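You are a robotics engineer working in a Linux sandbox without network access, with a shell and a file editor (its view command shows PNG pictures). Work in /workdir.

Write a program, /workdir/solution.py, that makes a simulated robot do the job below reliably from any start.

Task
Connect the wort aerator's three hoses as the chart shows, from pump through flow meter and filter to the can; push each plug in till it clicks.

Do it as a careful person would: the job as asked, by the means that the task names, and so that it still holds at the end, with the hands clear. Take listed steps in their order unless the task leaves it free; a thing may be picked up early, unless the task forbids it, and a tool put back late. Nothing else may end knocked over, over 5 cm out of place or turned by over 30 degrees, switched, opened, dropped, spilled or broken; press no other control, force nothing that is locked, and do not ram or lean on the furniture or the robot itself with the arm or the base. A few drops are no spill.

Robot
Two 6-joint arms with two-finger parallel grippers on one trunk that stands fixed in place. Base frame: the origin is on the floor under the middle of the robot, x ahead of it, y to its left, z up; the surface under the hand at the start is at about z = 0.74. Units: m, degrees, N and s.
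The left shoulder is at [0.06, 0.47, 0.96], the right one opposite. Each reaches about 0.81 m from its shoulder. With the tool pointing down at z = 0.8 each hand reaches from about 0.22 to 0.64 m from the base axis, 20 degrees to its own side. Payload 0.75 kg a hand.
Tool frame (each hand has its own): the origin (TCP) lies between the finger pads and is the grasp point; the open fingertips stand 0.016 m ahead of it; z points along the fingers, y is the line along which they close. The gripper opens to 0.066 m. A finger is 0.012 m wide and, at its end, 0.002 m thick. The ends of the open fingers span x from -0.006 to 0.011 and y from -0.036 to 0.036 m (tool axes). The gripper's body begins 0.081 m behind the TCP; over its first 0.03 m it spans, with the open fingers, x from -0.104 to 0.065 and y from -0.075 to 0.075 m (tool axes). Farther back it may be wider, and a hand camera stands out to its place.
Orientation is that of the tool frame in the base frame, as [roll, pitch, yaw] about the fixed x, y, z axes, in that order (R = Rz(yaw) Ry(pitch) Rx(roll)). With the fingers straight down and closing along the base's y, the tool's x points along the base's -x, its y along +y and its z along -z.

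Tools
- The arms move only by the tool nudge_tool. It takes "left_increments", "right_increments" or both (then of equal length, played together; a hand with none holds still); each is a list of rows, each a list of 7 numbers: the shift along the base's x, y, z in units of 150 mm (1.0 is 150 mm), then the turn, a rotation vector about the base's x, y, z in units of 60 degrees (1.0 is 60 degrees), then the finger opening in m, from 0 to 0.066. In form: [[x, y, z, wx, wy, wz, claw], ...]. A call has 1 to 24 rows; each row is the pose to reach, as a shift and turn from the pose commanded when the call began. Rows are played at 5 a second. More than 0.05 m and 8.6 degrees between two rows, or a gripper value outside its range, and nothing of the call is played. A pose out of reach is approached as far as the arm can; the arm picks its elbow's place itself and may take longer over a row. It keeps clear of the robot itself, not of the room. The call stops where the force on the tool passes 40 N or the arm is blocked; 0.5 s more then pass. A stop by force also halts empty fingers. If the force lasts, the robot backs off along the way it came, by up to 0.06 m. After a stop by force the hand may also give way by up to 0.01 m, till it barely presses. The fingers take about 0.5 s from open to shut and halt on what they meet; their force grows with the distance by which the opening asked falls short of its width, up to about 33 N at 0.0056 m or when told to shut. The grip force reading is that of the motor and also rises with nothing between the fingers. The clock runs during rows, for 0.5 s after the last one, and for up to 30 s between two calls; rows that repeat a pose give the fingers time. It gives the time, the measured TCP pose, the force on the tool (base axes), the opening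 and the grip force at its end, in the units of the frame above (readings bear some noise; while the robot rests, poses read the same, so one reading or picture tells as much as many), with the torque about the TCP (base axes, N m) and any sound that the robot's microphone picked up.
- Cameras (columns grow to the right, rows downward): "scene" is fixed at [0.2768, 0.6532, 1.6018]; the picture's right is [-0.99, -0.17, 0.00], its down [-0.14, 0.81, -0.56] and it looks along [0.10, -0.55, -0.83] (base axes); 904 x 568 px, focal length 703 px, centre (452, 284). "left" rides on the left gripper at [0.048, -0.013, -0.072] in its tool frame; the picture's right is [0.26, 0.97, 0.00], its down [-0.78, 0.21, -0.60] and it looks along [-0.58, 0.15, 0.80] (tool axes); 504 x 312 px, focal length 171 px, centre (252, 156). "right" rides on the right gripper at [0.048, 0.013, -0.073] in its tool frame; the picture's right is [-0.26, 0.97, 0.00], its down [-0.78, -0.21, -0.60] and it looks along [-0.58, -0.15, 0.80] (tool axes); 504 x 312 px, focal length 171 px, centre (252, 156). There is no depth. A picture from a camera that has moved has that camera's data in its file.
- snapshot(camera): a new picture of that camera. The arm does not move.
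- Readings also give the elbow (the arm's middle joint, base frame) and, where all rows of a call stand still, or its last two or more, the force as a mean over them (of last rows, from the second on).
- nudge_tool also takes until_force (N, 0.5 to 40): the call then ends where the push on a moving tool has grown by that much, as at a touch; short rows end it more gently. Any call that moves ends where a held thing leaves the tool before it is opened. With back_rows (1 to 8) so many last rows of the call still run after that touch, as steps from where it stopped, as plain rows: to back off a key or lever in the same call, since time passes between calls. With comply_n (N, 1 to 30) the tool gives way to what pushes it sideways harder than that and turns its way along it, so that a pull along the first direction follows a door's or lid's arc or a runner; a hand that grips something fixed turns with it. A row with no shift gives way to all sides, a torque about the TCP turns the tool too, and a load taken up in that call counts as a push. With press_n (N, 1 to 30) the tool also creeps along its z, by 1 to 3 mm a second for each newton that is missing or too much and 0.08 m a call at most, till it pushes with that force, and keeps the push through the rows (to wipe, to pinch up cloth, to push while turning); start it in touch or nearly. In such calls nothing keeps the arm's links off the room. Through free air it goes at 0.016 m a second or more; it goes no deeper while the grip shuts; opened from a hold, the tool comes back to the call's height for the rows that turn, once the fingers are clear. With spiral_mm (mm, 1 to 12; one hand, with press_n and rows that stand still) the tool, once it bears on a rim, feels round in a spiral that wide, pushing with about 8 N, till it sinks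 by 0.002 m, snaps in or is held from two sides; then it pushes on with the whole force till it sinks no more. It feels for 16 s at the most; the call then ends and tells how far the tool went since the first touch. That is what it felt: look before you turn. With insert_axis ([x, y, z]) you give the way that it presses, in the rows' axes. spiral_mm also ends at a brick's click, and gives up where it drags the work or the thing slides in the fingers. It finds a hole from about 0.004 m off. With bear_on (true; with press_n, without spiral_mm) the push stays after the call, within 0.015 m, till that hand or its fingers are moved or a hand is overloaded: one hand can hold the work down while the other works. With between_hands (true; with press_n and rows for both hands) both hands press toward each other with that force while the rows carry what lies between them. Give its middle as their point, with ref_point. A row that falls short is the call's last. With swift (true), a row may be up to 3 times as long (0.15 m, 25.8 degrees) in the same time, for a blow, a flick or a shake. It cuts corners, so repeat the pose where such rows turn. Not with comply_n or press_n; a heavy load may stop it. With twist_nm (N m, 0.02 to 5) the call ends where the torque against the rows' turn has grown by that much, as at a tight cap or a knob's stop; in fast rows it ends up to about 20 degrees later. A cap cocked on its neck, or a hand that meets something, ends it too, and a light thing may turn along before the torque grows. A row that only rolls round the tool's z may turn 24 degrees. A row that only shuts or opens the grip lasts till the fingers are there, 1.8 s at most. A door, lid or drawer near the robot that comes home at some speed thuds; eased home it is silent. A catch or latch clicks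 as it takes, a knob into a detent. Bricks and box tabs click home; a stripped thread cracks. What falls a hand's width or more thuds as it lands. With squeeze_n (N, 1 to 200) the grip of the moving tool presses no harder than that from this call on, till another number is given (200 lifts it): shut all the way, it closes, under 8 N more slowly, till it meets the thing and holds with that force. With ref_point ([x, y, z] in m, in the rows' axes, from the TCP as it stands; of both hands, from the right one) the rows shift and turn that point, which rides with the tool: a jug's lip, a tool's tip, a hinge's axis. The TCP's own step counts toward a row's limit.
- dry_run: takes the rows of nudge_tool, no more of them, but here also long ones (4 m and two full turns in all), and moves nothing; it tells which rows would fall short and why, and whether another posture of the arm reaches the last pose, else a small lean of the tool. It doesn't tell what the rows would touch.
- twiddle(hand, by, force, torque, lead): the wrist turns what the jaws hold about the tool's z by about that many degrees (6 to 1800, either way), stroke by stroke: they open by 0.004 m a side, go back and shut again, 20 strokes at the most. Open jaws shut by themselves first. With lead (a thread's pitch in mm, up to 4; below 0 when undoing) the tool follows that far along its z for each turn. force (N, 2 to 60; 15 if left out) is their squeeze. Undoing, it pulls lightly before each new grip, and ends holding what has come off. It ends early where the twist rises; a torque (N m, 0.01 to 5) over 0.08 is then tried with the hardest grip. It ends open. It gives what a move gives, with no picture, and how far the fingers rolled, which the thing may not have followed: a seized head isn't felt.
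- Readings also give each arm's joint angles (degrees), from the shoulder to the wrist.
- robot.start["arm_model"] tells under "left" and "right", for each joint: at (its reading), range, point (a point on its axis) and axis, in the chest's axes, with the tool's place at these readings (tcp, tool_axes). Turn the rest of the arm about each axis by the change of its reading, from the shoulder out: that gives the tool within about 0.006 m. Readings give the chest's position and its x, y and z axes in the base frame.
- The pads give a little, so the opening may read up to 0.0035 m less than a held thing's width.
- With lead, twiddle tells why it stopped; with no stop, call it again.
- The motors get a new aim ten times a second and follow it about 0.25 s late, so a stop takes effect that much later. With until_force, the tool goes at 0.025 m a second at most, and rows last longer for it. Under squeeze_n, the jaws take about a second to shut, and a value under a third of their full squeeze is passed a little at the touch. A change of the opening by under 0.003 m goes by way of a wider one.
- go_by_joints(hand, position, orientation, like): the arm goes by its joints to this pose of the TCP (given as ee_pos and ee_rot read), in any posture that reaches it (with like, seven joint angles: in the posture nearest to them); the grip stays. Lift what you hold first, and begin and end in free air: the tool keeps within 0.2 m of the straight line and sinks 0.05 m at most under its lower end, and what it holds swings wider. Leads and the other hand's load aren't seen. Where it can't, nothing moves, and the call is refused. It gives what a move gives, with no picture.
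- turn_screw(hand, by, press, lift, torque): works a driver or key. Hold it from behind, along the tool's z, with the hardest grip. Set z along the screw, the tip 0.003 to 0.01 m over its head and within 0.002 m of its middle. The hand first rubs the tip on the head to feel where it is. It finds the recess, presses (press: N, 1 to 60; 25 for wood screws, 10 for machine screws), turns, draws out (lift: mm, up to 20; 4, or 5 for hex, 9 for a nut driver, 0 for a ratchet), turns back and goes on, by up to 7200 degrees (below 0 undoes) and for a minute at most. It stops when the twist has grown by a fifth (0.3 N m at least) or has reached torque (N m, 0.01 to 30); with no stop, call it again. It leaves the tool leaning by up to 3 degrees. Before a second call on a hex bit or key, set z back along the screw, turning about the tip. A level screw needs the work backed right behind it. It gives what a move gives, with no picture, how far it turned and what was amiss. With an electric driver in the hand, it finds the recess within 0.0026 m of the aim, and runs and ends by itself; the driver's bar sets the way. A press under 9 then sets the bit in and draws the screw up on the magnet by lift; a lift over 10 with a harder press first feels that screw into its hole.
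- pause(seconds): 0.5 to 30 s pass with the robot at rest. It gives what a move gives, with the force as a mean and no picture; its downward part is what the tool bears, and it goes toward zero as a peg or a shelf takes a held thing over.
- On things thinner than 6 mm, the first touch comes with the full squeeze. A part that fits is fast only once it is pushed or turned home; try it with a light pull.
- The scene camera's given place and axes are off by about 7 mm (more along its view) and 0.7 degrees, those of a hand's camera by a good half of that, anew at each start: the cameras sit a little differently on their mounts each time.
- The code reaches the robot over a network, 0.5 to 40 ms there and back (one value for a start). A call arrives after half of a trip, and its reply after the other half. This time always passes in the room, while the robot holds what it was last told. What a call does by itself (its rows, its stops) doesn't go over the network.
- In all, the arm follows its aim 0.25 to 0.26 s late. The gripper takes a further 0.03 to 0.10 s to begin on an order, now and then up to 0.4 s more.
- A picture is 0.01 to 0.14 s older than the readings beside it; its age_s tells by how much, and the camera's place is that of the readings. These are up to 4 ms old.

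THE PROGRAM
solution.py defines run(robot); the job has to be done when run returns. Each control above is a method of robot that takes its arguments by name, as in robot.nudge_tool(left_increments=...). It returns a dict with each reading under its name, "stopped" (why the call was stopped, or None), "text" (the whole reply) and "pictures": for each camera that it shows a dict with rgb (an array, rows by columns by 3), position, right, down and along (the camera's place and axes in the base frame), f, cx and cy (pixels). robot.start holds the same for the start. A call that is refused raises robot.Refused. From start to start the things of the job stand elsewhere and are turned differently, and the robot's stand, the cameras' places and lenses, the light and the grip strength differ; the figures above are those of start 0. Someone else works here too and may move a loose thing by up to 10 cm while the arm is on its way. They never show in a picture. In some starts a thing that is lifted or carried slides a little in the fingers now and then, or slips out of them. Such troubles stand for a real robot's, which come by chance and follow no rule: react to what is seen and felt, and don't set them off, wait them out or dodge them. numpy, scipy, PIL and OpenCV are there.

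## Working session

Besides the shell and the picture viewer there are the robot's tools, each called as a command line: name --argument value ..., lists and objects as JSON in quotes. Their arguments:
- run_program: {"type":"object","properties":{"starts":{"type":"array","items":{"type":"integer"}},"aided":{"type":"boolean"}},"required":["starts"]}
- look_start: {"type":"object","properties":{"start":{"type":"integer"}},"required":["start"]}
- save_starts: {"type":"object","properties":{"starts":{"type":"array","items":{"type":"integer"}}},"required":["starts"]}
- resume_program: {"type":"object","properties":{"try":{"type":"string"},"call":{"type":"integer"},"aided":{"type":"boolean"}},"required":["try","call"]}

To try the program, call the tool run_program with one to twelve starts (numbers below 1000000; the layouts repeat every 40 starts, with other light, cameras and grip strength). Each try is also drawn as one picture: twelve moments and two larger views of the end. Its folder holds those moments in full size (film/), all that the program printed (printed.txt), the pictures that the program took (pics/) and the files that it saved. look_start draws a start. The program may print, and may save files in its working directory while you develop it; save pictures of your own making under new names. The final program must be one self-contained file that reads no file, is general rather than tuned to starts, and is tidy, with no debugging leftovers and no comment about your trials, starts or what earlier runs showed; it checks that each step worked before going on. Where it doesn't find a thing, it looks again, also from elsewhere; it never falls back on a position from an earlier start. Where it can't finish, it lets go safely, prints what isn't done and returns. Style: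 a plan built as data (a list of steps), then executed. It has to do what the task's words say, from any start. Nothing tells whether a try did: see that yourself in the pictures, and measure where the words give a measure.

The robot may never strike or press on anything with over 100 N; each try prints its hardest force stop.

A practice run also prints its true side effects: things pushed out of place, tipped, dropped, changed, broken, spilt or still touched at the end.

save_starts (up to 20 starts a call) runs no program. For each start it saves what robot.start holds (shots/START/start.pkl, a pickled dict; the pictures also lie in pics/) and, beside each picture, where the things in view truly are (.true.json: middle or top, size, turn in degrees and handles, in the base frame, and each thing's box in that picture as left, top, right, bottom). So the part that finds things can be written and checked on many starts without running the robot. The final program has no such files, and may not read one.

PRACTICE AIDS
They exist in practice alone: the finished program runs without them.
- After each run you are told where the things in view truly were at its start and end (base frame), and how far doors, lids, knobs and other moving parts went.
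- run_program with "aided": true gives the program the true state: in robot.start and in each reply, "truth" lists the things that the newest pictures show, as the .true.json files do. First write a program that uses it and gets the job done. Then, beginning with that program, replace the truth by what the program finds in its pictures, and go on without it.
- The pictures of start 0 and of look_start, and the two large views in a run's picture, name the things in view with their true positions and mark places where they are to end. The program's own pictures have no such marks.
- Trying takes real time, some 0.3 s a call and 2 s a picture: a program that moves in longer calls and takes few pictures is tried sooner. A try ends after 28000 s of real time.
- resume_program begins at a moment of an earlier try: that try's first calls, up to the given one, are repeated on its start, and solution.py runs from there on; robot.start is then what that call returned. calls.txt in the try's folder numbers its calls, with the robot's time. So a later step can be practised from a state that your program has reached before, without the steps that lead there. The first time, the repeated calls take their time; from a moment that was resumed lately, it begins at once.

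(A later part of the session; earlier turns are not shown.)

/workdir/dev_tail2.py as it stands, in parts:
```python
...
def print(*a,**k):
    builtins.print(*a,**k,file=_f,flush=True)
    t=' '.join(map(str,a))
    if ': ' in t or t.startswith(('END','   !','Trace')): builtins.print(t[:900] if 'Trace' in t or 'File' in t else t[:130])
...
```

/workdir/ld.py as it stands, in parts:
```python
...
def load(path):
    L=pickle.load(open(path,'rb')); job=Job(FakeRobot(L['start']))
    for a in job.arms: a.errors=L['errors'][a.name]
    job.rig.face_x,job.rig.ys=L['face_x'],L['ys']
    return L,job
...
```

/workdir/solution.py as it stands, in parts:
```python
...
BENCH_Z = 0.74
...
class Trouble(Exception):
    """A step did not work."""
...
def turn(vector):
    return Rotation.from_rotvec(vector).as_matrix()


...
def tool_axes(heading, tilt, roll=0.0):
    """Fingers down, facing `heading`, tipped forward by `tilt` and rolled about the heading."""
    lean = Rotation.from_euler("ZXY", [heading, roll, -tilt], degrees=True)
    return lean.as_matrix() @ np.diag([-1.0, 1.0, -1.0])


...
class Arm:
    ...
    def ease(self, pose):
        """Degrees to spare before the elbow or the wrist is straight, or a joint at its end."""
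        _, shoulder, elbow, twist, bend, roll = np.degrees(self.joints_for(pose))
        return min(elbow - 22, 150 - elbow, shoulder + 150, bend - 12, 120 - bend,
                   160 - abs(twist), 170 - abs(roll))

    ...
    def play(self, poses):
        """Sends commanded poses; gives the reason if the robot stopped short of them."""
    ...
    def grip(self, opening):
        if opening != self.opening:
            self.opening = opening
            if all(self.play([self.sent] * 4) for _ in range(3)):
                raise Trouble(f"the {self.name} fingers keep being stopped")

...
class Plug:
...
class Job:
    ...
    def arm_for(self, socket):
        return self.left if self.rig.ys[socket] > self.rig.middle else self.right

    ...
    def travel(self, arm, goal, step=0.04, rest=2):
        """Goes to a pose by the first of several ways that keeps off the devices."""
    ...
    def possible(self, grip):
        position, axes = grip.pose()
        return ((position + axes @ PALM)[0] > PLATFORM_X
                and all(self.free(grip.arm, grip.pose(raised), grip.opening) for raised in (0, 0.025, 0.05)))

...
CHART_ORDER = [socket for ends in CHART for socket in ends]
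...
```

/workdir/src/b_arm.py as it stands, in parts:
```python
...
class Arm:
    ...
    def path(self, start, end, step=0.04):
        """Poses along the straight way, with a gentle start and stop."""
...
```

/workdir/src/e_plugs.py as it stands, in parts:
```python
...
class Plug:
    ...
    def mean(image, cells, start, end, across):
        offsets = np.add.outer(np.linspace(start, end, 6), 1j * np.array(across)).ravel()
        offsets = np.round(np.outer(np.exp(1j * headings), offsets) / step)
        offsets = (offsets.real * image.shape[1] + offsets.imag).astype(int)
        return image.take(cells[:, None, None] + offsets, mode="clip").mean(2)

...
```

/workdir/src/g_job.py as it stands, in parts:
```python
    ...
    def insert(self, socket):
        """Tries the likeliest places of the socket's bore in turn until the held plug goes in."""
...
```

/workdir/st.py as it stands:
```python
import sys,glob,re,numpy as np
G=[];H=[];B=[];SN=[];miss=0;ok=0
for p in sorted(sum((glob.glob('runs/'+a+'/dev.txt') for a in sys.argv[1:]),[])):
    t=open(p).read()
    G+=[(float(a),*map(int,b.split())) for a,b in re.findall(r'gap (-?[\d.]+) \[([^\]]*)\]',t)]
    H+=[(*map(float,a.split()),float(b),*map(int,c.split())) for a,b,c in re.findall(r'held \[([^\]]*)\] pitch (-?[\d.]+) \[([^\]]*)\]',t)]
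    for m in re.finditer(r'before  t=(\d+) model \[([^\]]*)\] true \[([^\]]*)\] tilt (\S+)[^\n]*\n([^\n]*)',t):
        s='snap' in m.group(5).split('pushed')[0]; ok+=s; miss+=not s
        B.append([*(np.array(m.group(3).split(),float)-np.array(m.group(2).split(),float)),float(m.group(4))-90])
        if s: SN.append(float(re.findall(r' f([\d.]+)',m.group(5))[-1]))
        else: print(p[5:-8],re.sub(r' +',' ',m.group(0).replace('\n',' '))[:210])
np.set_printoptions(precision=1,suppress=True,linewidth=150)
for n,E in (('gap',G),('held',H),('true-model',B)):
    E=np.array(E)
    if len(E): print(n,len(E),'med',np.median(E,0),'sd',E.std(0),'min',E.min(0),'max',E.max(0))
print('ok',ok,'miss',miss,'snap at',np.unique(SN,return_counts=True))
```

View /workdir/runs/027_start23/film.png

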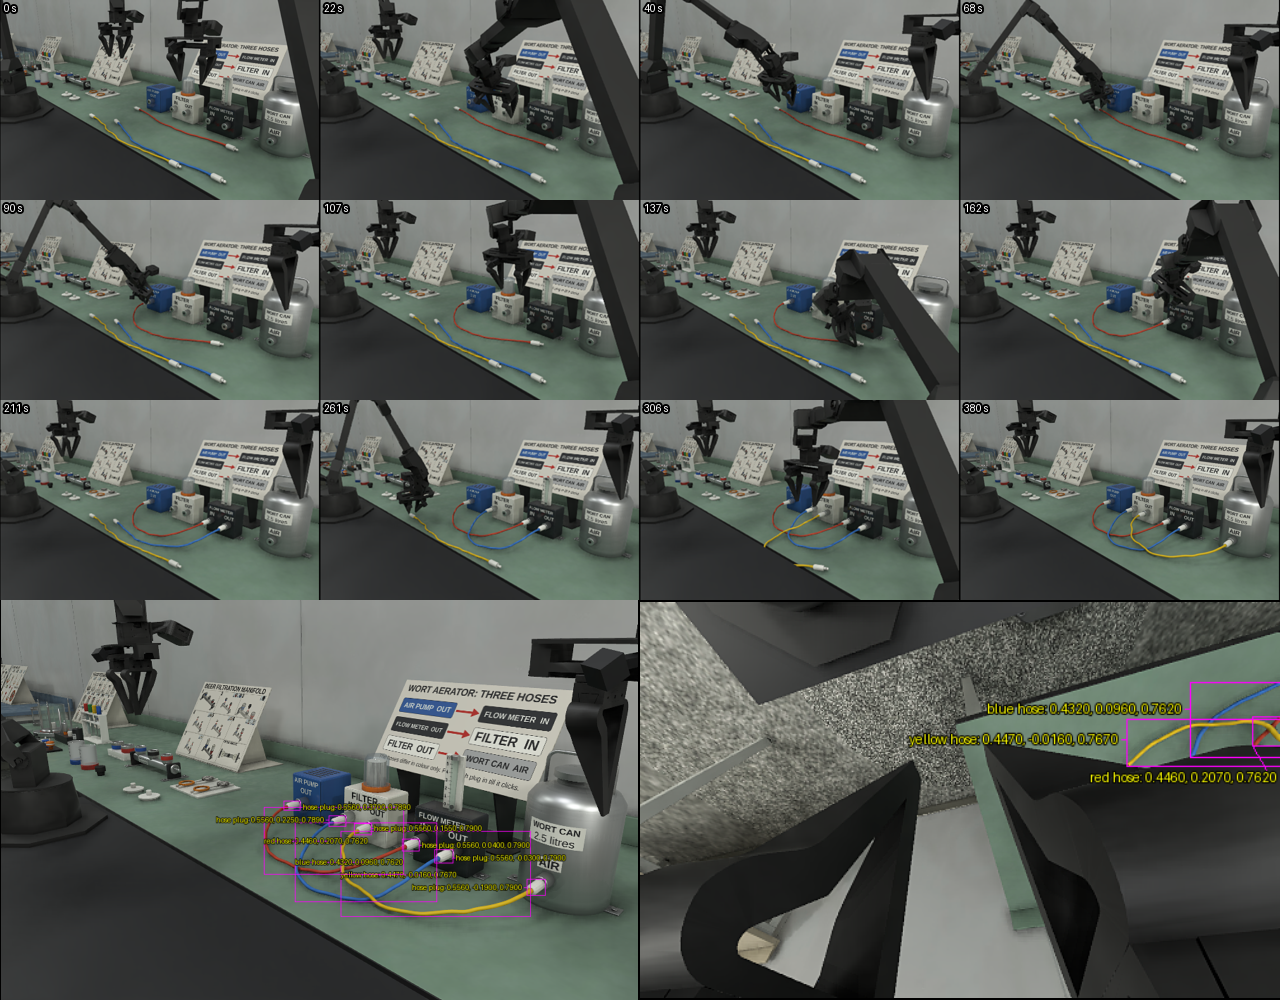

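```bash
cd /workdir && cat runs/027_start23/dev.txt | cut -c1-220; grep -h "held" runs/027_*/dev.txt | awk '{print}' | sed 's/.*\] pitch/pitch/' | sort -k8 | head -40; python st.py '027*'
```

```text
pump OUT red t=52
  take t=70 left r8 [-21.2  57.1] h71 t32 r-12 o29 off [0.5 0.9 3.6] w 15.0
  held [2.2 0.1 0.8] pitch -0.5 [ 47  49  47  41  62 100]
   f1.5 [-8.2  1.3  0.4]   f3 [-5.4  1.4  0.4]   f4.5 [-3.6  1.4 -0.6]   f6 [-0.   1.7 -0.7] snap
  gap 1.3 [48 49 60 66]
meter IN red t=98
  take t=118 right r8 [ -51.4 -406. ] h-49 t32 r18 o36 off [0.8 0.3 7.2] w 36.1
plug into meter IN: the right fingers came down on something
  take t=139 right r8 [ -52.1 -406.5] h-49 t32 r18 o36 off [-2.5  0.   4.9] w 14.5
  held [ 1.6 -0.2  0.5] pitch 1.3 [46 49 40 44 58 96]
   f1.5 [-5.9  0.9 -0.9]   f3 [-3.7  1.8 -2. ]   f4.5 [-2.6  2.3 -3.9]   f6 [ 2.1  1.3 -0.8] snap
  gap -1.0 [47 48 56 61]
meter OUT blue t=163
  take t=180 right r8 [-215.6 -525.9] h-90 t32 r0 o30 off [-0.3  0.3  2.3] w 14.8
  held [ 1.1 -0.1  1.1] pitch 0.4 [ 41  40  48  48  63 100]
   f1.5 [-5.9  0.4 -0.2]   f3 [-3.8  0.5 -0.4]   f4.5 [ 0.6  0.8 -0.8] snap
  gap 0.0 [40 40 54 62]
filter IN blue t=205
  take t=224 left r8 [-186.2  -13.5] h79 t32 r0 o30 off [0.3 0.3 0.9] w 14.8
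  held [1.3 0.2 0.2] pitch 1.9 [ 42  42  50  45  62 100]
   f1.5 [-5.2  0.3  0. ]   f3 [-1.2  0.1 -1.4]   f4.5 [ 1.1 -0.1 -1.6] snap
  gap -0.0 [41 40 57 57]
filter OUT yellow t=247
  take t=264 left r8 [-225.3  113.2] h88 t32 r0 o30 off [ 0.8 -1.   0.8] w 14.6
  held [ 0.9 -0.  -0.4] pitch 0.6 [ 55  53  54  41  62 100]
   f1.5 [-5.3 -0.1 -0.3]   f3 [-2.7 -0.1 -1.6]   f4.5 [ 0.6 -0.1 -1.6] snap
  gap 0.3 [53 51 58 57]
can AIR yellow t=289
  take t=317 right r8 [-251.3 -426.1] h-60 t32 r0 o30 off [-0.1 -0.7  2.6] w 14.5
  held [-0.8 -0.5  1.3] pitch -0.4 [ 54  51  46  46  62 100]
   f1.5 [-6.8 -0.8 -0.5]   f3 [-3.9 -0.6 -0.9]   f4.5 [ 0.1 -0.5 -1. ] snap
  gap 1.0 [53 50 55 60]
pump OUT red t=340
  gap 1.0 [46 49 58 65]
meter IN red t=347
  gap -0.7 [47 48 58 62]
meter OUT blue t=356
  gap 0.0 [41 40 55 62]
filter IN blue t=358
  gap 0.3 [42 40 59 59]
filter OUT yellow t=366
  gap 0.3 [53 51 58 57]
can AIR yellow t=368
  gap 0.6 [53 50 56 59]
All six plugs are home.
END t=380 6 pics 62 cpu 19
pitch 0.9 [ 45  46  43  44  57 100]
pitch 0.9 [ 43  46  48  42  58 100]
pitch 1.3 [ 51  50  39  45  58 100]
pitch -0.5 [ 42  42  50  47  60 100]
pitch 0.0 [ 53  49  50  41  60 100]
pitch 0.4 [ 48  49  43  46  60 100]
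pitch 0.0 [ 40  40  48  42  61 100]
pitch 0.5 [ 56  55  50  44  61 100]
pitch 0.6 [ 39  38  44  43  61 100]
pitch -0.2 [ 57  54  52  38  62 100]
pitch -0.4 [ 54  51  46  46  62 100]
pitch -0.5 [ 47  49  47  41  62 100]
pitch -0.9 [ 44  44  49  39  62 100]
pitch 0.6 [ 55  53  54  41  62 100]
pitch 0.6 [ 55  54  44  49  62 100]
pitch 1.9 [ 42  42  50  45  62 100]
pitch 0.0 [ 41  42  48  43  63 100]
pitch 0.4 [ 41  40  48  48  63 100]
pitch 0.4 [ 41  41  47  51  63 100]
pitch 0.4 [ 55  53  48  46  63 100]
pitch 0.5 [ 58  56  51  46  63 100]
pitch 0.6 [ 47  49  50  51  63 100]
pitch 0.6 [ 48  49  49  47  63 100]
pitch 0.7 [ 42  43  50  51  64 100]
pitch 1.1 [ 50  52  49  52  65 100]
pitch -0.2 [ 42  42  50  49  66 100]
pitch 1.3 [ 56  54  48  47  66 100]
pitch 0.9 [47 48 43 44 61 95]
pitch 1.3 [46 49 40 44 58 96]
pitch -0.6 [50 51 52 41 62 99]
gap 60 med [ 0.  48.  48.  58.  61.5] sd [0.8 5.1 4.8 2.8 3.6] min [-1.7 39.  37.  52.  53. ] max [ 1.3 56.  53.  64.  67. ]
held 30 med [  1.    0.    0.1   0.5  47.   49.   48.   45.   62.  100. ] sd [1.3 0.3 0.7 0.6 5.8 5.1 3.5 3.6 2.2 1.1] min [-1.3 -0.5 -0.9 -0.9 39.  38.  39.  38.  57.  95. ] max [  5.4   0.8   2.    1.9  58.   56.   54.   52.   66.  100. ]
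ok 0 miss 0 snap at (array([], dtype=float64), array([], dtype=int64))
```

View /workdir/start0/pics/000_scene.png

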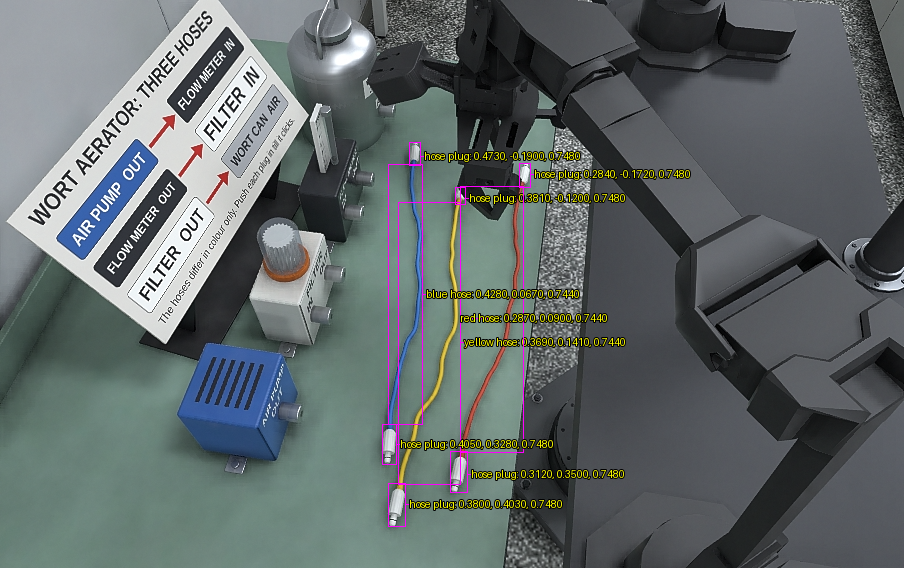

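```bash
cd /workdir && cat > dev_fault.py <<'EOF'

_run2=run
def run(robot):
    done=set(); salt=int(abs(robot.start['left_ee_pos'][0])*1e4)
    kinds=['drop_lift','miss','drop_gate','belief','edge','drop_press']
    def kind(s): return kinds[(CHART_ORDER.index(s)+salt)%6]
    CUR={}
    def once(k):
        s=CUR.get('s')
        if s and kind(s)==k and s not in done:
            done.add(s); print('  FAULT: ',k,s); return True
    def drop(arm,tell=True):
        arm.grip(0.03); arm.play([arm.sent]*3); arm.grip(0.0)
        if tell: raise Trouble('left the tool')
    pu=Job.pick_up
    def pick_up(self,s):
        CUR['s']=s; r=pu(self,s); arm=self.arm_for(s)
        if r and once('drop_lift'): drop(arm)
        if r and once('belief'):
            h=arm.held; arm.held=Plug(h.colour,h.centre+0.006*h.axis+0.002*Z,turn(0.2*Y)@h.axis)
        if r and once('edge'):
            p,a=arm.pose
            for hd in (60,45,80,30,100):
                pose=(np.r_[self.rig.face_x-0.315,self.rig.ys[s]+arm.side*0.03,BENCH_Z+0.06],tool_axes(arm.side*hd,5))
                if arm.ease(pose)>0 and pose[0][0]>0.2:
                    self.travel(arm,pose); break
            drop(arm)
        return r
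    Job.pick_up=pick_up
    tk=Job.take
    def take(self,grip):
        if once('miss'):
            g=replace(grip,point=grip.point-0.035*X)
            if self.possible(g): grip=g
        return tk(self,grip)
    Job.take=take
    mh=Job.measure_held
    def measure_held(self,arm,s):
        mh(self,arm,s)
        if once('drop_gate'): drop(arm,False)
    Job.measure_held=measure_held
    pr=Job.press
    def press(self,arm,s,seated):
        if once('drop_press'): drop(arm)
        return pr(self,arm,s,seated)
    Job.press=press
    _run2(robot)
EOF
cat src/[a-g]_*.py dev_tail2.py dev_fault.py > solution.py && python -c "import solution"
```

```text
(no output)
```

run_program --starts '[60,61,63,44]' --aided true

```text
start 60: the program ran to its end; ended at 499 s after 346 calls; force stops 0; side effects: none; picture: runs/028_start60/film.png
truly, at the start (base frame, m): yellow hose middle [0.32, 0.139, 0.744]; hose plug middle [0.323, 0.401, 0.748], turned -179.0 degrees; hose plug middle [0.339, -0.122, 0.748], turned 3.0 degrees; red hose middle [0.413, 0.131, 0.744]; hose plug middle [0.37, 0.389, 0.748], turned -169.0 degrees; hose plug middle [0.478, -0.123, 0.748], turned 13.0 degrees; blue hose middle [0.381, 0.052, 0.744]; hose plug middle [0.354, 0.312, 0.748], turned -172.0 degrees; hose plug middle [0.431, -0.205, 0.748], turned 9.0 degrees
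truly, at the end (base frame, m): yellow hose middle [0.398, -0.065, 0.767]; hose plug middle [0.506, 0.105, 0.79], turned -88.0 degrees; hose plug middle [0.506, -0.24, 0.79], turned -93.0 degrees; red hose middle [0.396, 0.155, 0.762]; hose plug middle [0.506, 0.32, 0.79], turned 90.0 degrees; hose plug middle [0.506, -0.01, 0.79], turned 103.0 degrees; blue hose middle [0.382, 0.047, 0.761]; hose plug middle [0.506, 0.175, 0.79], turned 25.0 degrees; hose plug middle [0.506, -0.08, 0.79], turned -122.0 degrees
  FAULT:  edge pump OUT
plug into pump OUT: left the tool
  FAULT:  drop_press meter IN
plug into meter IN: left the tool
  FAULT:  drop_lift meter OUT
plug into meter OUT: left the tool
  FAULT:  miss filter IN
plug into filter IN: the left fingers shut on 4.2 mm
  FAULT:  drop_gate filter OUT
plug into filter OUT: no plug shows in the socket
  FAULT:  belief can AIR
END t=499 6 pics 76 cpu 24

start 61: the program ran to its end; ended at 1317 s after 885 calls; force stops 0; side effects: aer hose yellow a on the floor; aer hose yellow b on the floor; picture: runs/028_start61/film.png
truly, at the start (base frame, m): yellow hose middle [0.451, 0.154, 0.744]; hose plug middle [0.441, 0.416, 0.748], turned -176.0 degrees; hose plug middle [0.484, -0.106, 0.748], turned 6.0 degrees; red hose middle [0.325, 0.06, 0.744]; hose plug middle [0.316, 0.321, 0.748], turned -176.0 degrees; hose plug middle [0.356, -0.2, 0.748], turned 5.0 degrees; blue hose middle [0.436, -0.012, 0.745]; hose plug middle [0.507, 0.239, 0.748], turned 171.0 degrees; hose plug middle [0.385, -0.268, 0.748], turned -14.0 degrees
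truly, at the end (base frame, m): yellow hose middle [0.272, 0.477, 0.004]; red hose middle [0.314, 0.058, 0.744]; hose plug middle [0.311, 0.317, 0.748], turned -7.0 degrees; hose plug middle [0.356, -0.201, 0.748], turned 5.0 degrees; blue hose middle [0.446, 0.156, 0.763]; hose plug middle [0.556, 0.32, 0.79], turned 88.0 degrees; hose plug middle [0.556, -0.01, 0.79], turned -90.0 degrees
  FAULT:  drop_gate pump OUT
plug into pump OUT: no plug shows in the socket
  shift: t=109 pump OUT [-103.2   23.6] h43 True
  FAULT:  belief meter IN
  FAULT:  edge meter OUT
   ! 234.3 right thud, thud, thud  o30
plug into meter OUT: left the tool
plug into meter OUT: the yellow hose is not in sight
plug into meter OUT: the yellow hose is not in sight
plug into meter OUT: the yellow hose is not in sight
plug into meter OUT: the yellow hose is not in sight
plug into meter OUT: the yellow hose is not in sight
plug into meter OUT: the yellow hose is not in sight
plug into meter OUT: the yellow hose is not in sight
plug into meter OUT: the yellow hose is not in sight
plug into meter OUT: the yellow hose is not in sight
plug into meter OUT: the yellow hose is not in sight
plug into meter OUT: the yellow hose is not in sight
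plug into meter OUT: the yellow hose is not in sight
plug into meter OUT: the yellow hose is not in sight
plug into meter OUT: the yellow hose is not in sight
plug into meter OUT: the yellow hose is not in sight
plug into meter OUT: the yellow hose is not in sight
plug into meter OUT: the yellow hose is not in sight
plug into meter OUT: the yellow hose is not in sight
plug into meter OUT: the yellow hose is not in sight
Not done: plug into meter OUT; plug into filter IN; plug into filter OUT; plug into can AIR; check pump OUT again; check meter IN 
END t=1316 2 pics 379 cpu 80

start 63: the program ran to its end; ended at 1388 s after 972 calls; force stops 0; side effects: aer hose yellow a on the floor; aer hose yellow b on the floor; picture: runs/028_start63/film.png
truly, at the start (base frame, m): yellow hose middle [0.313, 0.227, 0.744]; hose plug middle [0.339, 0.488, 0.748], turned 11.0 degrees; hose plug middle [0.317, -0.035, 0.748], turned -177.0 degrees; red hose middle [0.521, 0.171, 0.744]; hose plug middle [0.543, 0.431, 0.748], turned 177.0 degrees; hose plug middle [0.522, -0.091, 0.748], turned -1.0 degrees; blue hose middle [0.34, 0.102, 0.744]; hose plug middle [0.38, 0.359, 0.748], turned 165.0 degrees; hose plug middle [0.348, -0.159, 0.748], turned 1.0 degrees
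truly, at the end (base frame, m): yellow hose middle [0.256, 0.062, 0.004]; hose plug middle [0.237, 0.304, 0.008], turned -28.0 degrees; red hose middle [0.447, 0.205, 0.763]; hose plug middle [0.556, 0.37, 0.79], turned 87.0 degrees; hose plug middle [0.556, 0.039, 0.79], turned -86.0 degrees; blue hose middle [0.432, 0.096, 0.763]; hose plug middle [0.556, 0.225, 0.79], turned -94.0 degrees; hose plug middle [0.556, -0.03, 0.79], turned -99.0 degrees
  FAULT:  drop_lift pump OUT
plug into pump OUT: left the tool
  FAULT:  miss meter IN
plug into meter IN: the right fingers shut on 0.0 mm
  FAULT:  drop_gate meter OUT
plug into meter OUT: no plug shows in the socket
  FAULT:  belief filter IN
  FAULT:  edge filter OUT
   ! 349.8 left thud, thud, thud, thud  o30
plug into filter OUT: left the tool
plug into filter OUT: the yellow hose is not in sight
plug into filter OUT: the yellow hose is not in sight
plug into filter OUT: the yellow hose is not in sight
plug into filter OUT: the yellow hose is not in sight
plug into filter OUT: the yellow hose is not in sight
plug into filter OUT: the yellow hose is not in sight
plug into filter OUT: the yellow hose is not in sight
plug into filter OUT: the yellow hose is not in sight
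plug into filter OUT: the yellow hose is not in sight
plug into filter OUT: the yellow hose is not in sight
plug into filter OUT: the yellow hose is not in sight
plug into filter OUT: the yellow hose is not in sight
plug into filter OUT: the yellow hose is not in sight
plug into filter OUT: the yellow hose is not in sight
plug into filter OUT: the yellow hose is not in sight
plug into filter OUT: the yellow hose is not in sight
plug into filter OUT: the yellow hose is not in sight
plug into filter OUT: the yellow hose is not in sight
plug into filter OUT: the yellow hose is not in sight
Not done: plug into filter OUT; plug into can AIR; check pump OUT again; check meter IN again; check meter OUT again; check filter
END t=1388 4 pics 394 cpu 52

start 44: the program ran to its end; ended at 1271 s after 800 calls; force stops 0; side effects: aer hose yellow a on the floor; picture: runs/028_start44/film.png
truly, at the start (base frame, m): yellow hose middle [0.473, 0.016, 0.744]; hose plug middle [0.444, 0.274, 0.748], turned -165.0 degrees; hose plug middle [0.521, -0.241, 0.748], turned 8.0 degrees; red hose middle [0.365, -0.06, 0.744]; hose plug middle [0.293, 0.191, 0.748], turned -158.0 degrees; hose plug middle [0.429, -0.312, 0.748], turned 2.0 degrees; blue hose middle [0.39, -0.15, 0.747]; hose plug middle [0.484, 0.086, 0.748], turned 172.0 degrees; hose plug middle [0.361, -0.403, 0.748], turned -5.0 degrees
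truly, at the end (base frame, m): yellow hose middle [0.353, 0.028, 0.017]; hose plug middle [0.267, 0.056, 0.008], turned 117.0 degrees; hose plug middle [0.18, -0.001, 0.056], turned 115.0 degrees; red hose middle [0.36, -0.061, 0.744]; hose plug middle [0.292, 0.192, 0.748], turned -164.0 degrees; hose plug middle [0.429, -0.312, 0.748], turned 3.0 degrees; blue hose middle [0.375, -0.144, 0.745]; hose plug middle [0.477, 0.086, 0.748], turned 146.0 degrees; hose plug middle [0.362, -0.4, 0.748], turned -2.0 degrees; funnel lid middle [0.405, 0.6, 0.752], turned -90.0 degrees
  FAULT:  edge pump OUT
plug into pump OUT: left the tool
  shift: t=142 pump OUT [-331.3 -203.7] h133 False
plug into pump OUT: the right fingers shut on 0.1 mm
  shift: t=230 pump OUT [-177.9 -219.2] h16 False
   ! 257.2 right thud, thud  o24
plug into pump OUT: the yellow hose is not in sight
plug into pump OUT: the yellow hose is not in sight
plug into pump OUT: the yellow hose is not in sight
plug into pump OUT: the yellow hose is not in sight
plug into pump OUT: the yellow hose is not in sight
plug into pump OUT: the yellow hose is not in sight
plug into pump OUT: the yellow hose is not in sight
plug into pump OUT: the yellow hose is not in sight
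plug into pump OUT: the yellow hose is not in sight
plug into pump OUT: the yellow hose is not in sight
plug into pump OUT: the yellow hose is not in sight
plug into pump OUT: the yellow hose is not in sight
plug into pump OUT: the yellow hose is not in sight
plug into pump OUT: the yellow hose is not in sight
plug into pump OUT: the yellow hose is not in sight
plug into pump OUT: the yellow hose is not in sight
plug into pump OUT: the yellow hose is not in sight
Not done: plug into pump OUT; plug into meter IN; plug into meter OUT; plug into filter IN; plug into filter OUT; plug into can AI
END t=1271 0 pics 354 cpu 136
```

View /workdir/runs/028_start44/film.png

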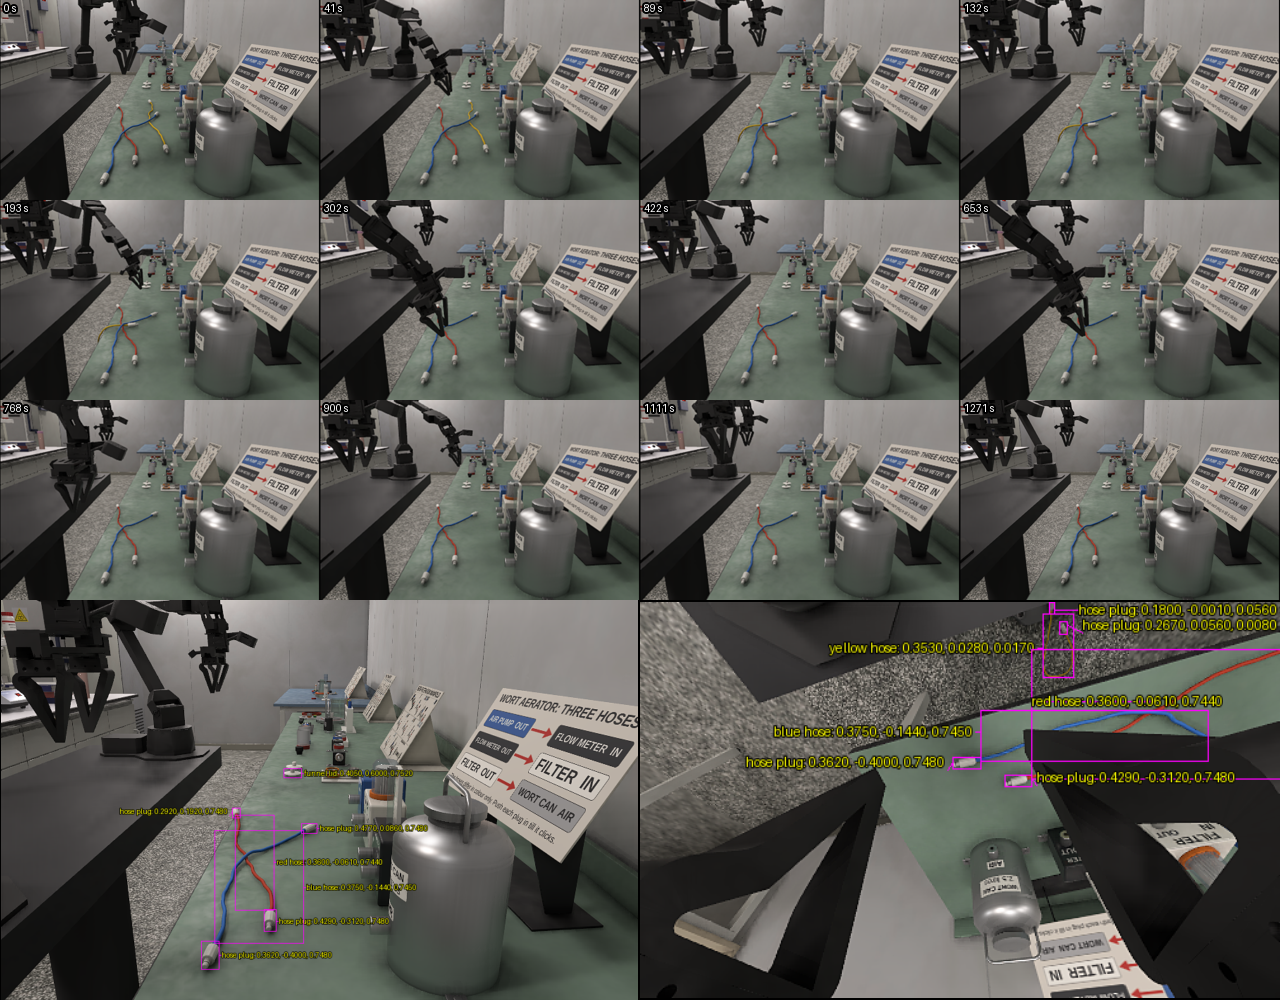

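```bash
cd /workdir && head -20 runs/028_start44/dev.txt | cut -c1-200; cat t5.py; python - <<'EOF'
import pickle,numpy as np
import sys
sys.path.insert(0,'.')
d=pickle.load(open('runs/028_start44/log.pkl','rb'))
print(d['face_x'],d['ys'])
for i,l in enumerate(d['log'][:70]):
    if i<17: continue
    t=[x for x in l['truth'] or [] if x['name']=='yellow hose']
    print(i,l['arm'],l['tag'],np.round(t[0]['corners'],3).tolist() if t and 'corners' in t[0] else t and t[0].keys())
EOF
```

```text
pump OUT yellow t=52
  take t=71 left r8 [-120.6  101.9] h105 t32 r0 o30 off [ 0.2 -0.1  1.9] w 14.6
  FAULT:  edge pump OUT
plug into pump OUT: left the tool
  shift: t=142 pump OUT [-331.3 -203.7] h133 False
  take t=163 right r3 [-305.8 -234.2] h132 t10 r0 o24 off [-0.3 -0.6  3. ] w 0.1
plug into pump OUT: the right fingers shut on 0.1 mm
  shift: t=230 pump OUT [-177.9 -219.2] h16 False
  take t=248 right r3 [-235.9 -234.7] h12 t10 r0 o24 off [2.  1.8 3.3] w 3.8
  set down [-189.5 -125.2] h46
   ! 257.2 right thud, thud  o24
plug into pump OUT: the yellow hose is not in sight
plug into pump OUT: the yellow hose is not in sight
plug into pump OUT: the yellow hose is not in sight
plug into pump OUT: the yellow hose is not in sight
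plug into pump OUT: the yellow hose is not in sight
plug into pump OUT: the yellow hose is not in sight
plug into pump OUT: the yellow hose is not in sight
plug into pump OUT: the yellow hose is not in sight
plug into pump OUT: the yellow hose is not in sight
from ld import *
import sys
ims=[]
for spec in sys.argv[1:]:
    run,idx=spec.split(':')
    L,job=load('runs/'+run+'/log.pkl')
    if idx=='?':
        print(run,' '.join(f"{i}{e['arm'][0]}{e['tag'][:3]}" for i,e in enumerate(L['log']) if i>=12)); continue
    for i in map(int,idx.split(',')):
        e=L['log'][i]; v=view_of(job,e); im=bgr(v); job.rig.seated=e['seated']
        if e['tag'] in('','hover'):
            for q in job.loose_plugs(v):
                cv2.line(im,tuple(np.int32(v.project(q.centre))),tuple(np.int32(v.project(q.centre+0.035*q.axis))),(255,0,255),1); cv2.putText(im,q.colour[0],tuple(np.int32(v.project(q.centre+0.04*q.axis))),0,0.5,(255,0,255))
        cv2.putText(im,f"{run} {i} {e['arm']} {e['tag']} {e['socket']}",(5,300),0,0.5,(255,255,255)); ims.append(im)
if ims: mont(ims[:16],'view/a.png',min(4,len(ims)),1)
0.5647384825778733 {'pump OUT': np.float64(0.16895679676470207), 'filter IN': np.float64(0.023811179560353928), 'filter OUT': np.float64(-0.04590211379309191), 'meter IN': np.float64(-0.16094307451426965), 'meter OUT': np.float64(-0.23062017094942355), 'can AIR': np.float64(-0.390570223751361)}
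17 left  [[0.37, -0.053, 0.749], [0.251, -0.086, 0.474], [0.249, -0.09, 0.453], [0.37, -0.053, 0.749]]
18 left  [[0.37, -0.053, 0.749], [0.251, -0.086, 0.474], [0.249, -0.09, 0.453], [0.37, -0.053, 0.749]]
19 left  [[0.37, -0.053, 0.749], [0.251, -0.086, 0.474], [0.249, -0.09, 0.453], [0.37, -0.053, 0.749]]
20 left  [[0.37, -0.053, 0.749], [0.251, -0.086, 0.474], [0.249, -0.09, 0.453], [0.37, -0.053, 0.749]]
21 left  [[0.37, -0.053, 0.749], [0.251, -0.086, 0.474], [0.249, -0.09, 0.453], [0.37, -0.053, 0.749]]
22 right  [[0.37, -0.053, 0.749], [0.251, -0.086, 0.474], [0.249, -0.09, 0.453], [0.37, -0.053, 0.749]]
23 right  [[0.37, -0.053, 0.749], [0.251, -0.086, 0.474], [0.249, -0.09, 0.453], [0.37, -0.053, 0.749]]
24 right  [[0.37, -0.053, 0.749], [0.251, -0.086, 0.474], [0.249, -0.09, 0.453], [0.37, -0.053, 0.749]]
25 right  [[0.37, -0.053, 0.749], [0.251, -0.086, 0.474], [0.249, -0.09, 0.453], [0.37, -0.053, 0.749]]
26 right  [[0.37, -0.053, 0.749], [0.251, -0.086, 0.474], [0.249, -0.09, 0.453], [0.37, -0.053, 0.749]]
27 right  [[0.37, -0.053, 0.749], [0.251, -0.086, 0.474], [0.249, -0.09, 0.453], [0.37, -0.053, 0.749]]
28 left  [[0.37, -0.053, 0.749], [0.251, -0.086, 0.474], [0.249, -0.09, 0.453], [0.37, -0.053, 0.749]]
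29 left  [[0.37, -0.053, 0.749], [0.251, -0.086, 0.474], [0.249, -0.09, 0.453], [0.37, -0.053, 0.749]]
30 left  [[0.37, -0.053, 0.749], [0.251, -0.086, 0.474], [0.249, -0.09, 0.453], [0.37, -0.053, 0.749]]
31 left  [[0.37, -0.053, 0.749], [0.251, -0.086, 0.474], [0.249, -0.09, 0.453], [0.37, -0.053, 0.749]]
32 left  [[0.37, -0.053, 0.749], [0.251, -0.086, 0.474], [0.249, -0.09, 0.453], [0.37, -0.053, 0.749]]
33 left  [[0.37, -0.053, 0.749], [0.251, -0.086, 0.474], [0.249, -0.09, 0.453], [0.37, -0.053, 0.749]]
34 left  [[0.37, -0.053, 0.749], [0.251, -0.086, 0.474], [0.249, -0.09, 0.453], [0.37, -0.053, 0.749]]
35 left  [[0.37, -0.053, 0.749], [0.251, -0.086, 0.474], [0.249, -0.09, 0.453], [0.37, -0.053, 0.749]]
36 left  [[0.37, -0.053, 0.749], [0.251, -0.086, 0.474], [0.249, -0.09, 0.453], [0.37, -0.053, 0.749]]
37 left  [[0.37, -0.053, 0.749], [0.251, -0.086, 0.474], [0.249, -0.09, 0.453], [0.37, -0.053, 0.749]]
38 right  [[0.37, -0.053, 0.749], [0.251, -0.086, 0.474], [0.249, -0.09, 0.453], [0.37, -0.053, 0.749]]
39 right  [[0.37, -0.053, 0.749], [0.251, -0.086, 0.474], [0.249, -0.09, 0.453], [0.37, -0.053, 0.749]]
40 right  [[0.37, -0.053, 0.749], [0.251, -0.086, 0.474], [0.249, -0.09, 0.453], [0.37, -0.053, 0.749]]
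41 right  [[0.37, -0.053, 0.749], [0.251, -0.086, 0.474], [0.249, -0.09, 0.453], [0.37, -0.053, 0.749]]
42 right  [[0.37, -0.053, 0.749], [0.251, -0.086, 0.474], [0.249, -0.09, 0.453], [0.37, -0.053, 0.749]]
43 right  [[0.37, -0.053, 0.749], [0.251, -0.086, 0.474], [0.249, -0.09, 0.453], [0.37, -0.053, 0.749]]
44 left  [[0.37, -0.053, 0.749], [0.251, -0.086, 0.474], [0.249, -0.09, 0.453], [0.37, -0.053, 0.749]]
45 left  [[0.37, -0.053, 0.749], [0.251, -0.086, 0.474], [0.249, -0.09, 0.453], [0.37, -0.053, 0.749]]
46 left  [[0.37, -0.053, 0.749], [0.251, -0.086, 0.474], [0.249, -0.09, 0.453], [0.37, -0.053, 0.749]]
47 left  [[0.37, -0.053, 0.749], [0.251, -0.086, 0.474], [0.249, -0.09, 0.453], [0.37, -0.053, 0.749]]
48 left  [[0.428, 0.088, 0.003], [0.205, -0.003, 0.053], [0.205, -0.003, 0.053], [0.425, -0.007, 0.003]]
49 left  [[0.428, 0.088, 0.003], [0.205, -0.003, 0.053], [0.205, -0.003, 0.053], [0.425, -0.007, 0.003]]
50 left  [[0.428, 0.088, 0.003], [0.205, -0.003, 0.053], [0.205, -0.003, 0.053], [0.425, -0.007, 0.003]]
51 left  [[0.428, 0.088, 0.003], [0.205, -0.003, 0.053], [0.205, -0.003, 0.053], [0.425, -0.007, 0.003]]
52 left  [[0.428, 0.088, 0.003], [0.205, -0.003, 0.053], [0.205, -0.003, 0.053], [0.425, -0.007, 0.003]]
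53 left  [[0.428, 0.088, 0.003], [0.205, -0.003, 0.053], [0.205, -0.003, 0.053], [0.425, -0.007, 0.003]]
54 right  [[0.428, 0.088, 0.003], [0.205, -0.003, 0.053], [0.205, -0.003, 0.053], [0.425, -0.007, 0.003]]
55 right  [[0.428, 0.088, 0.003], [0.205, -0.003, 0.053], [0.205, -0.003, 0.053], [0.425, -0.007, 0.003]]
56 right  [[0.428, 0.088, 0.003], [0.205, -0.003, 0.053], [0.205, -0.003, 0.053], [0.425, -0.007, 0.003]]
57 right  [[0.428, 0.088, 0.003], [0.205, -0.003, 0.053], [0.205, -0.003, 0.053], [0.425, -0.007, 0.003]]
58 right  [[0.428, 0.088, 0.003], [0.205, -0.003, 0.053], [0.205, -0.003, 0.053], [0.425, -0.007, 0.003]]
59 right  [[0.428, 0.088, 0.003], [0.205, -0.003, 0.053], [0.205, -0.003, 0.053], [0.425, -0.007, 0.003]]
60 left  [[0.428, 0.088, 0.003], [0.205, -0.003, 0.053], [0.205, -0.003, 0.053], [0.425, -0.007, 0.003]]
61 left  [[0.428, 0.088, 0.003], [0.205, -0.003, 0.053], [0.205, -0.003, 0.053], [0.425, -0.007, 0.003]]
62 left  [[0.428, 0.088, 0.003], [0.205, -0.003, 0.053], [0.205, -0.003, 0.053], [0.425, -0.007, 0.003]]
63 left  [[0.428, 0.088, 0.003], [0.205, -0.003, 0.053], [0.205, -0.003, 0.053], [0.425, -0.007, 0.003]]
64 left  [[0.428, 0.088, 0.003], [0.205, -0.003, 0.053], [0.205, -0.003, 0.053], [0.425, -0.007, 0.003]]
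65 left  [[0.428, 0.088, 0.003], [0.205, -0.003, 0.053], [0.205, -0.003, 0.053], [0.425, -0.007, 0.003]]
66 left  [[0.428, 0.088, 0.003], [0.205, -0.003, 0.053], [0.205, -0.003, 0.053], [0.425, -0.007, 0.003]]
67 left  [[0.428, 0.088, 0.003], [0.205, -0.003, 0.053], [0.205, -0.003, 0.053], [0.425, -0.007, 0.003]]
68 left  [[0.428, 0.088, 0.003], [0.205, -0.003, 0.053], [0.205, -0.003, 0.053], [0.425, -0.007, 0.003]]
69 left  [[0.428, 0.088, 0.003], [0.205, -0.003, 0.053], [0.205, -0.003, 0.053], [0.425, -0.007, 0.003]]
```

```bash
cd /workdir && ls shots | tr '\n' ' '; cat > t16.py <<'EOF'
import pickle,glob,numpy as np,cv2,json
for s in sorted(glob.glob('shots/*'),key=lambda p:int(p.split('/')[1])):
    st=pickle.load(open(s+'/start.pkl','rb')); p=st['pictures']['scene']
    A=np.array([p['right'],p['down'],p['along']]).T
    xs=np.arange(0.1,0.5,0.002); ys=np.arange(-0.5,0.7,0.01)
    P=np.stack(np.meshgrid(xs,ys,[0.74],indexing='ij'),-1)[:,:,0]
    L=(P-p['position'])@A; px=np.float32(np.array([p['cx'],p['cy']])+p['f']*L[...,:2]/L[...,2:])
    im=cv2.remap(np.asarray(p['rgb'],np.float32),px,None,cv2.INTER_LINEAR)
    l=np.log(im+6); g=(2*l[...,1]-l[...,0]-l[...,2]>0.2)&(im.mean(2)>50)
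    f=g.mean(1); e=xs[np.argmax(f>0.3)]
    T=json.load(open(glob.glob(s+'/pics/*scene.true.json')[0])); T=T if isinstance(T,list) else T.get('things',T)
    px_=[t['centre'][0] for t in T if t['name']=='hose plug']
    print(s,'edge %.3f'%e,'plugs x',min(px_),max(px_))
EOF
python t16.py; for r in runs/02[4-7]*; do python - $r <<'EOF'
import pickle,sys
d=pickle.load(open(sys.argv[1]+'/log.pkl','rb')); print(sys.argv[1].split('start')[1],'%.2f'%d['face_x'],end=' | ')
EOF
done
```

```text
0 1 10 11 12 13 14 15 16 17 18 19 2 3 4 5 6 7 8 9 shots/0 edge 0.256 plugs x 0.284 0.473
shots/1 edge 0.230 plugs x 0.339 0.483
shots/2 edge 0.232 plugs x 0.27 0.455
shots/3 edge 0.306 plugs x 0.316 0.561
shots/4 edge 0.294 plugs x 0.293 0.521
shots/5 edge 0.216 plugs x 0.223 0.409
shots/6 edge 0.302 plugs x 0.426 0.59
shots/7 edge 0.294 plugs x 0.384 0.551
shots/8 edge 0.304 plugs x 0.351 0.535
shots/9 edge 0.202 plugs x 0.261 0.412
shots/10 edge 0.194 plugs x 0.243 0.467
shots/11 edge 0.242 plugs x 0.357 0.48
shots/12 edge 0.312 plugs x 0.35 0.502
shots/13 edge 0.286 plugs x 0.318 0.563
shots/14 edge 0.240 plugs x 0.294 0.542
shots/15 edge 0.286 plugs x 0.335 0.557
shots/16 edge 0.250 plugs x 0.3 0.508
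shots/17 edge 0.228 plugs x 0.269 0.466
shots/18 edge 0.302 plugs x 0.335 0.536
shots/19 edge 0.276 plugs x 0.343 0.483
1 0.52 | 10 0.46 | 14 0.52 | 6 0.56 | 9 0.47 | 11 0.51 | 12 0.57 | 13 0.56 | 2 0.51 | 5 0.46 | 8 0.56 | 15 0.56 | 16 0.51 | 17 0.51 | 18 0.57 | 19 0.56 | 45 0.46 | 46 0.56 | 51 0.51 | 20 0.51 | 21 0.56 | 22 0.52 | 23 0.57 | 24 0.56 | 
```

```bash
cd /workdir && python t5.py 028_start44:17,18,20,23,24,27 && python - <<'EOF'
import cv2
im=cv2.imread('/workdir/view/a.png'); print(im.shape)
EOF
```

```text
(624, 2016, 3)
```

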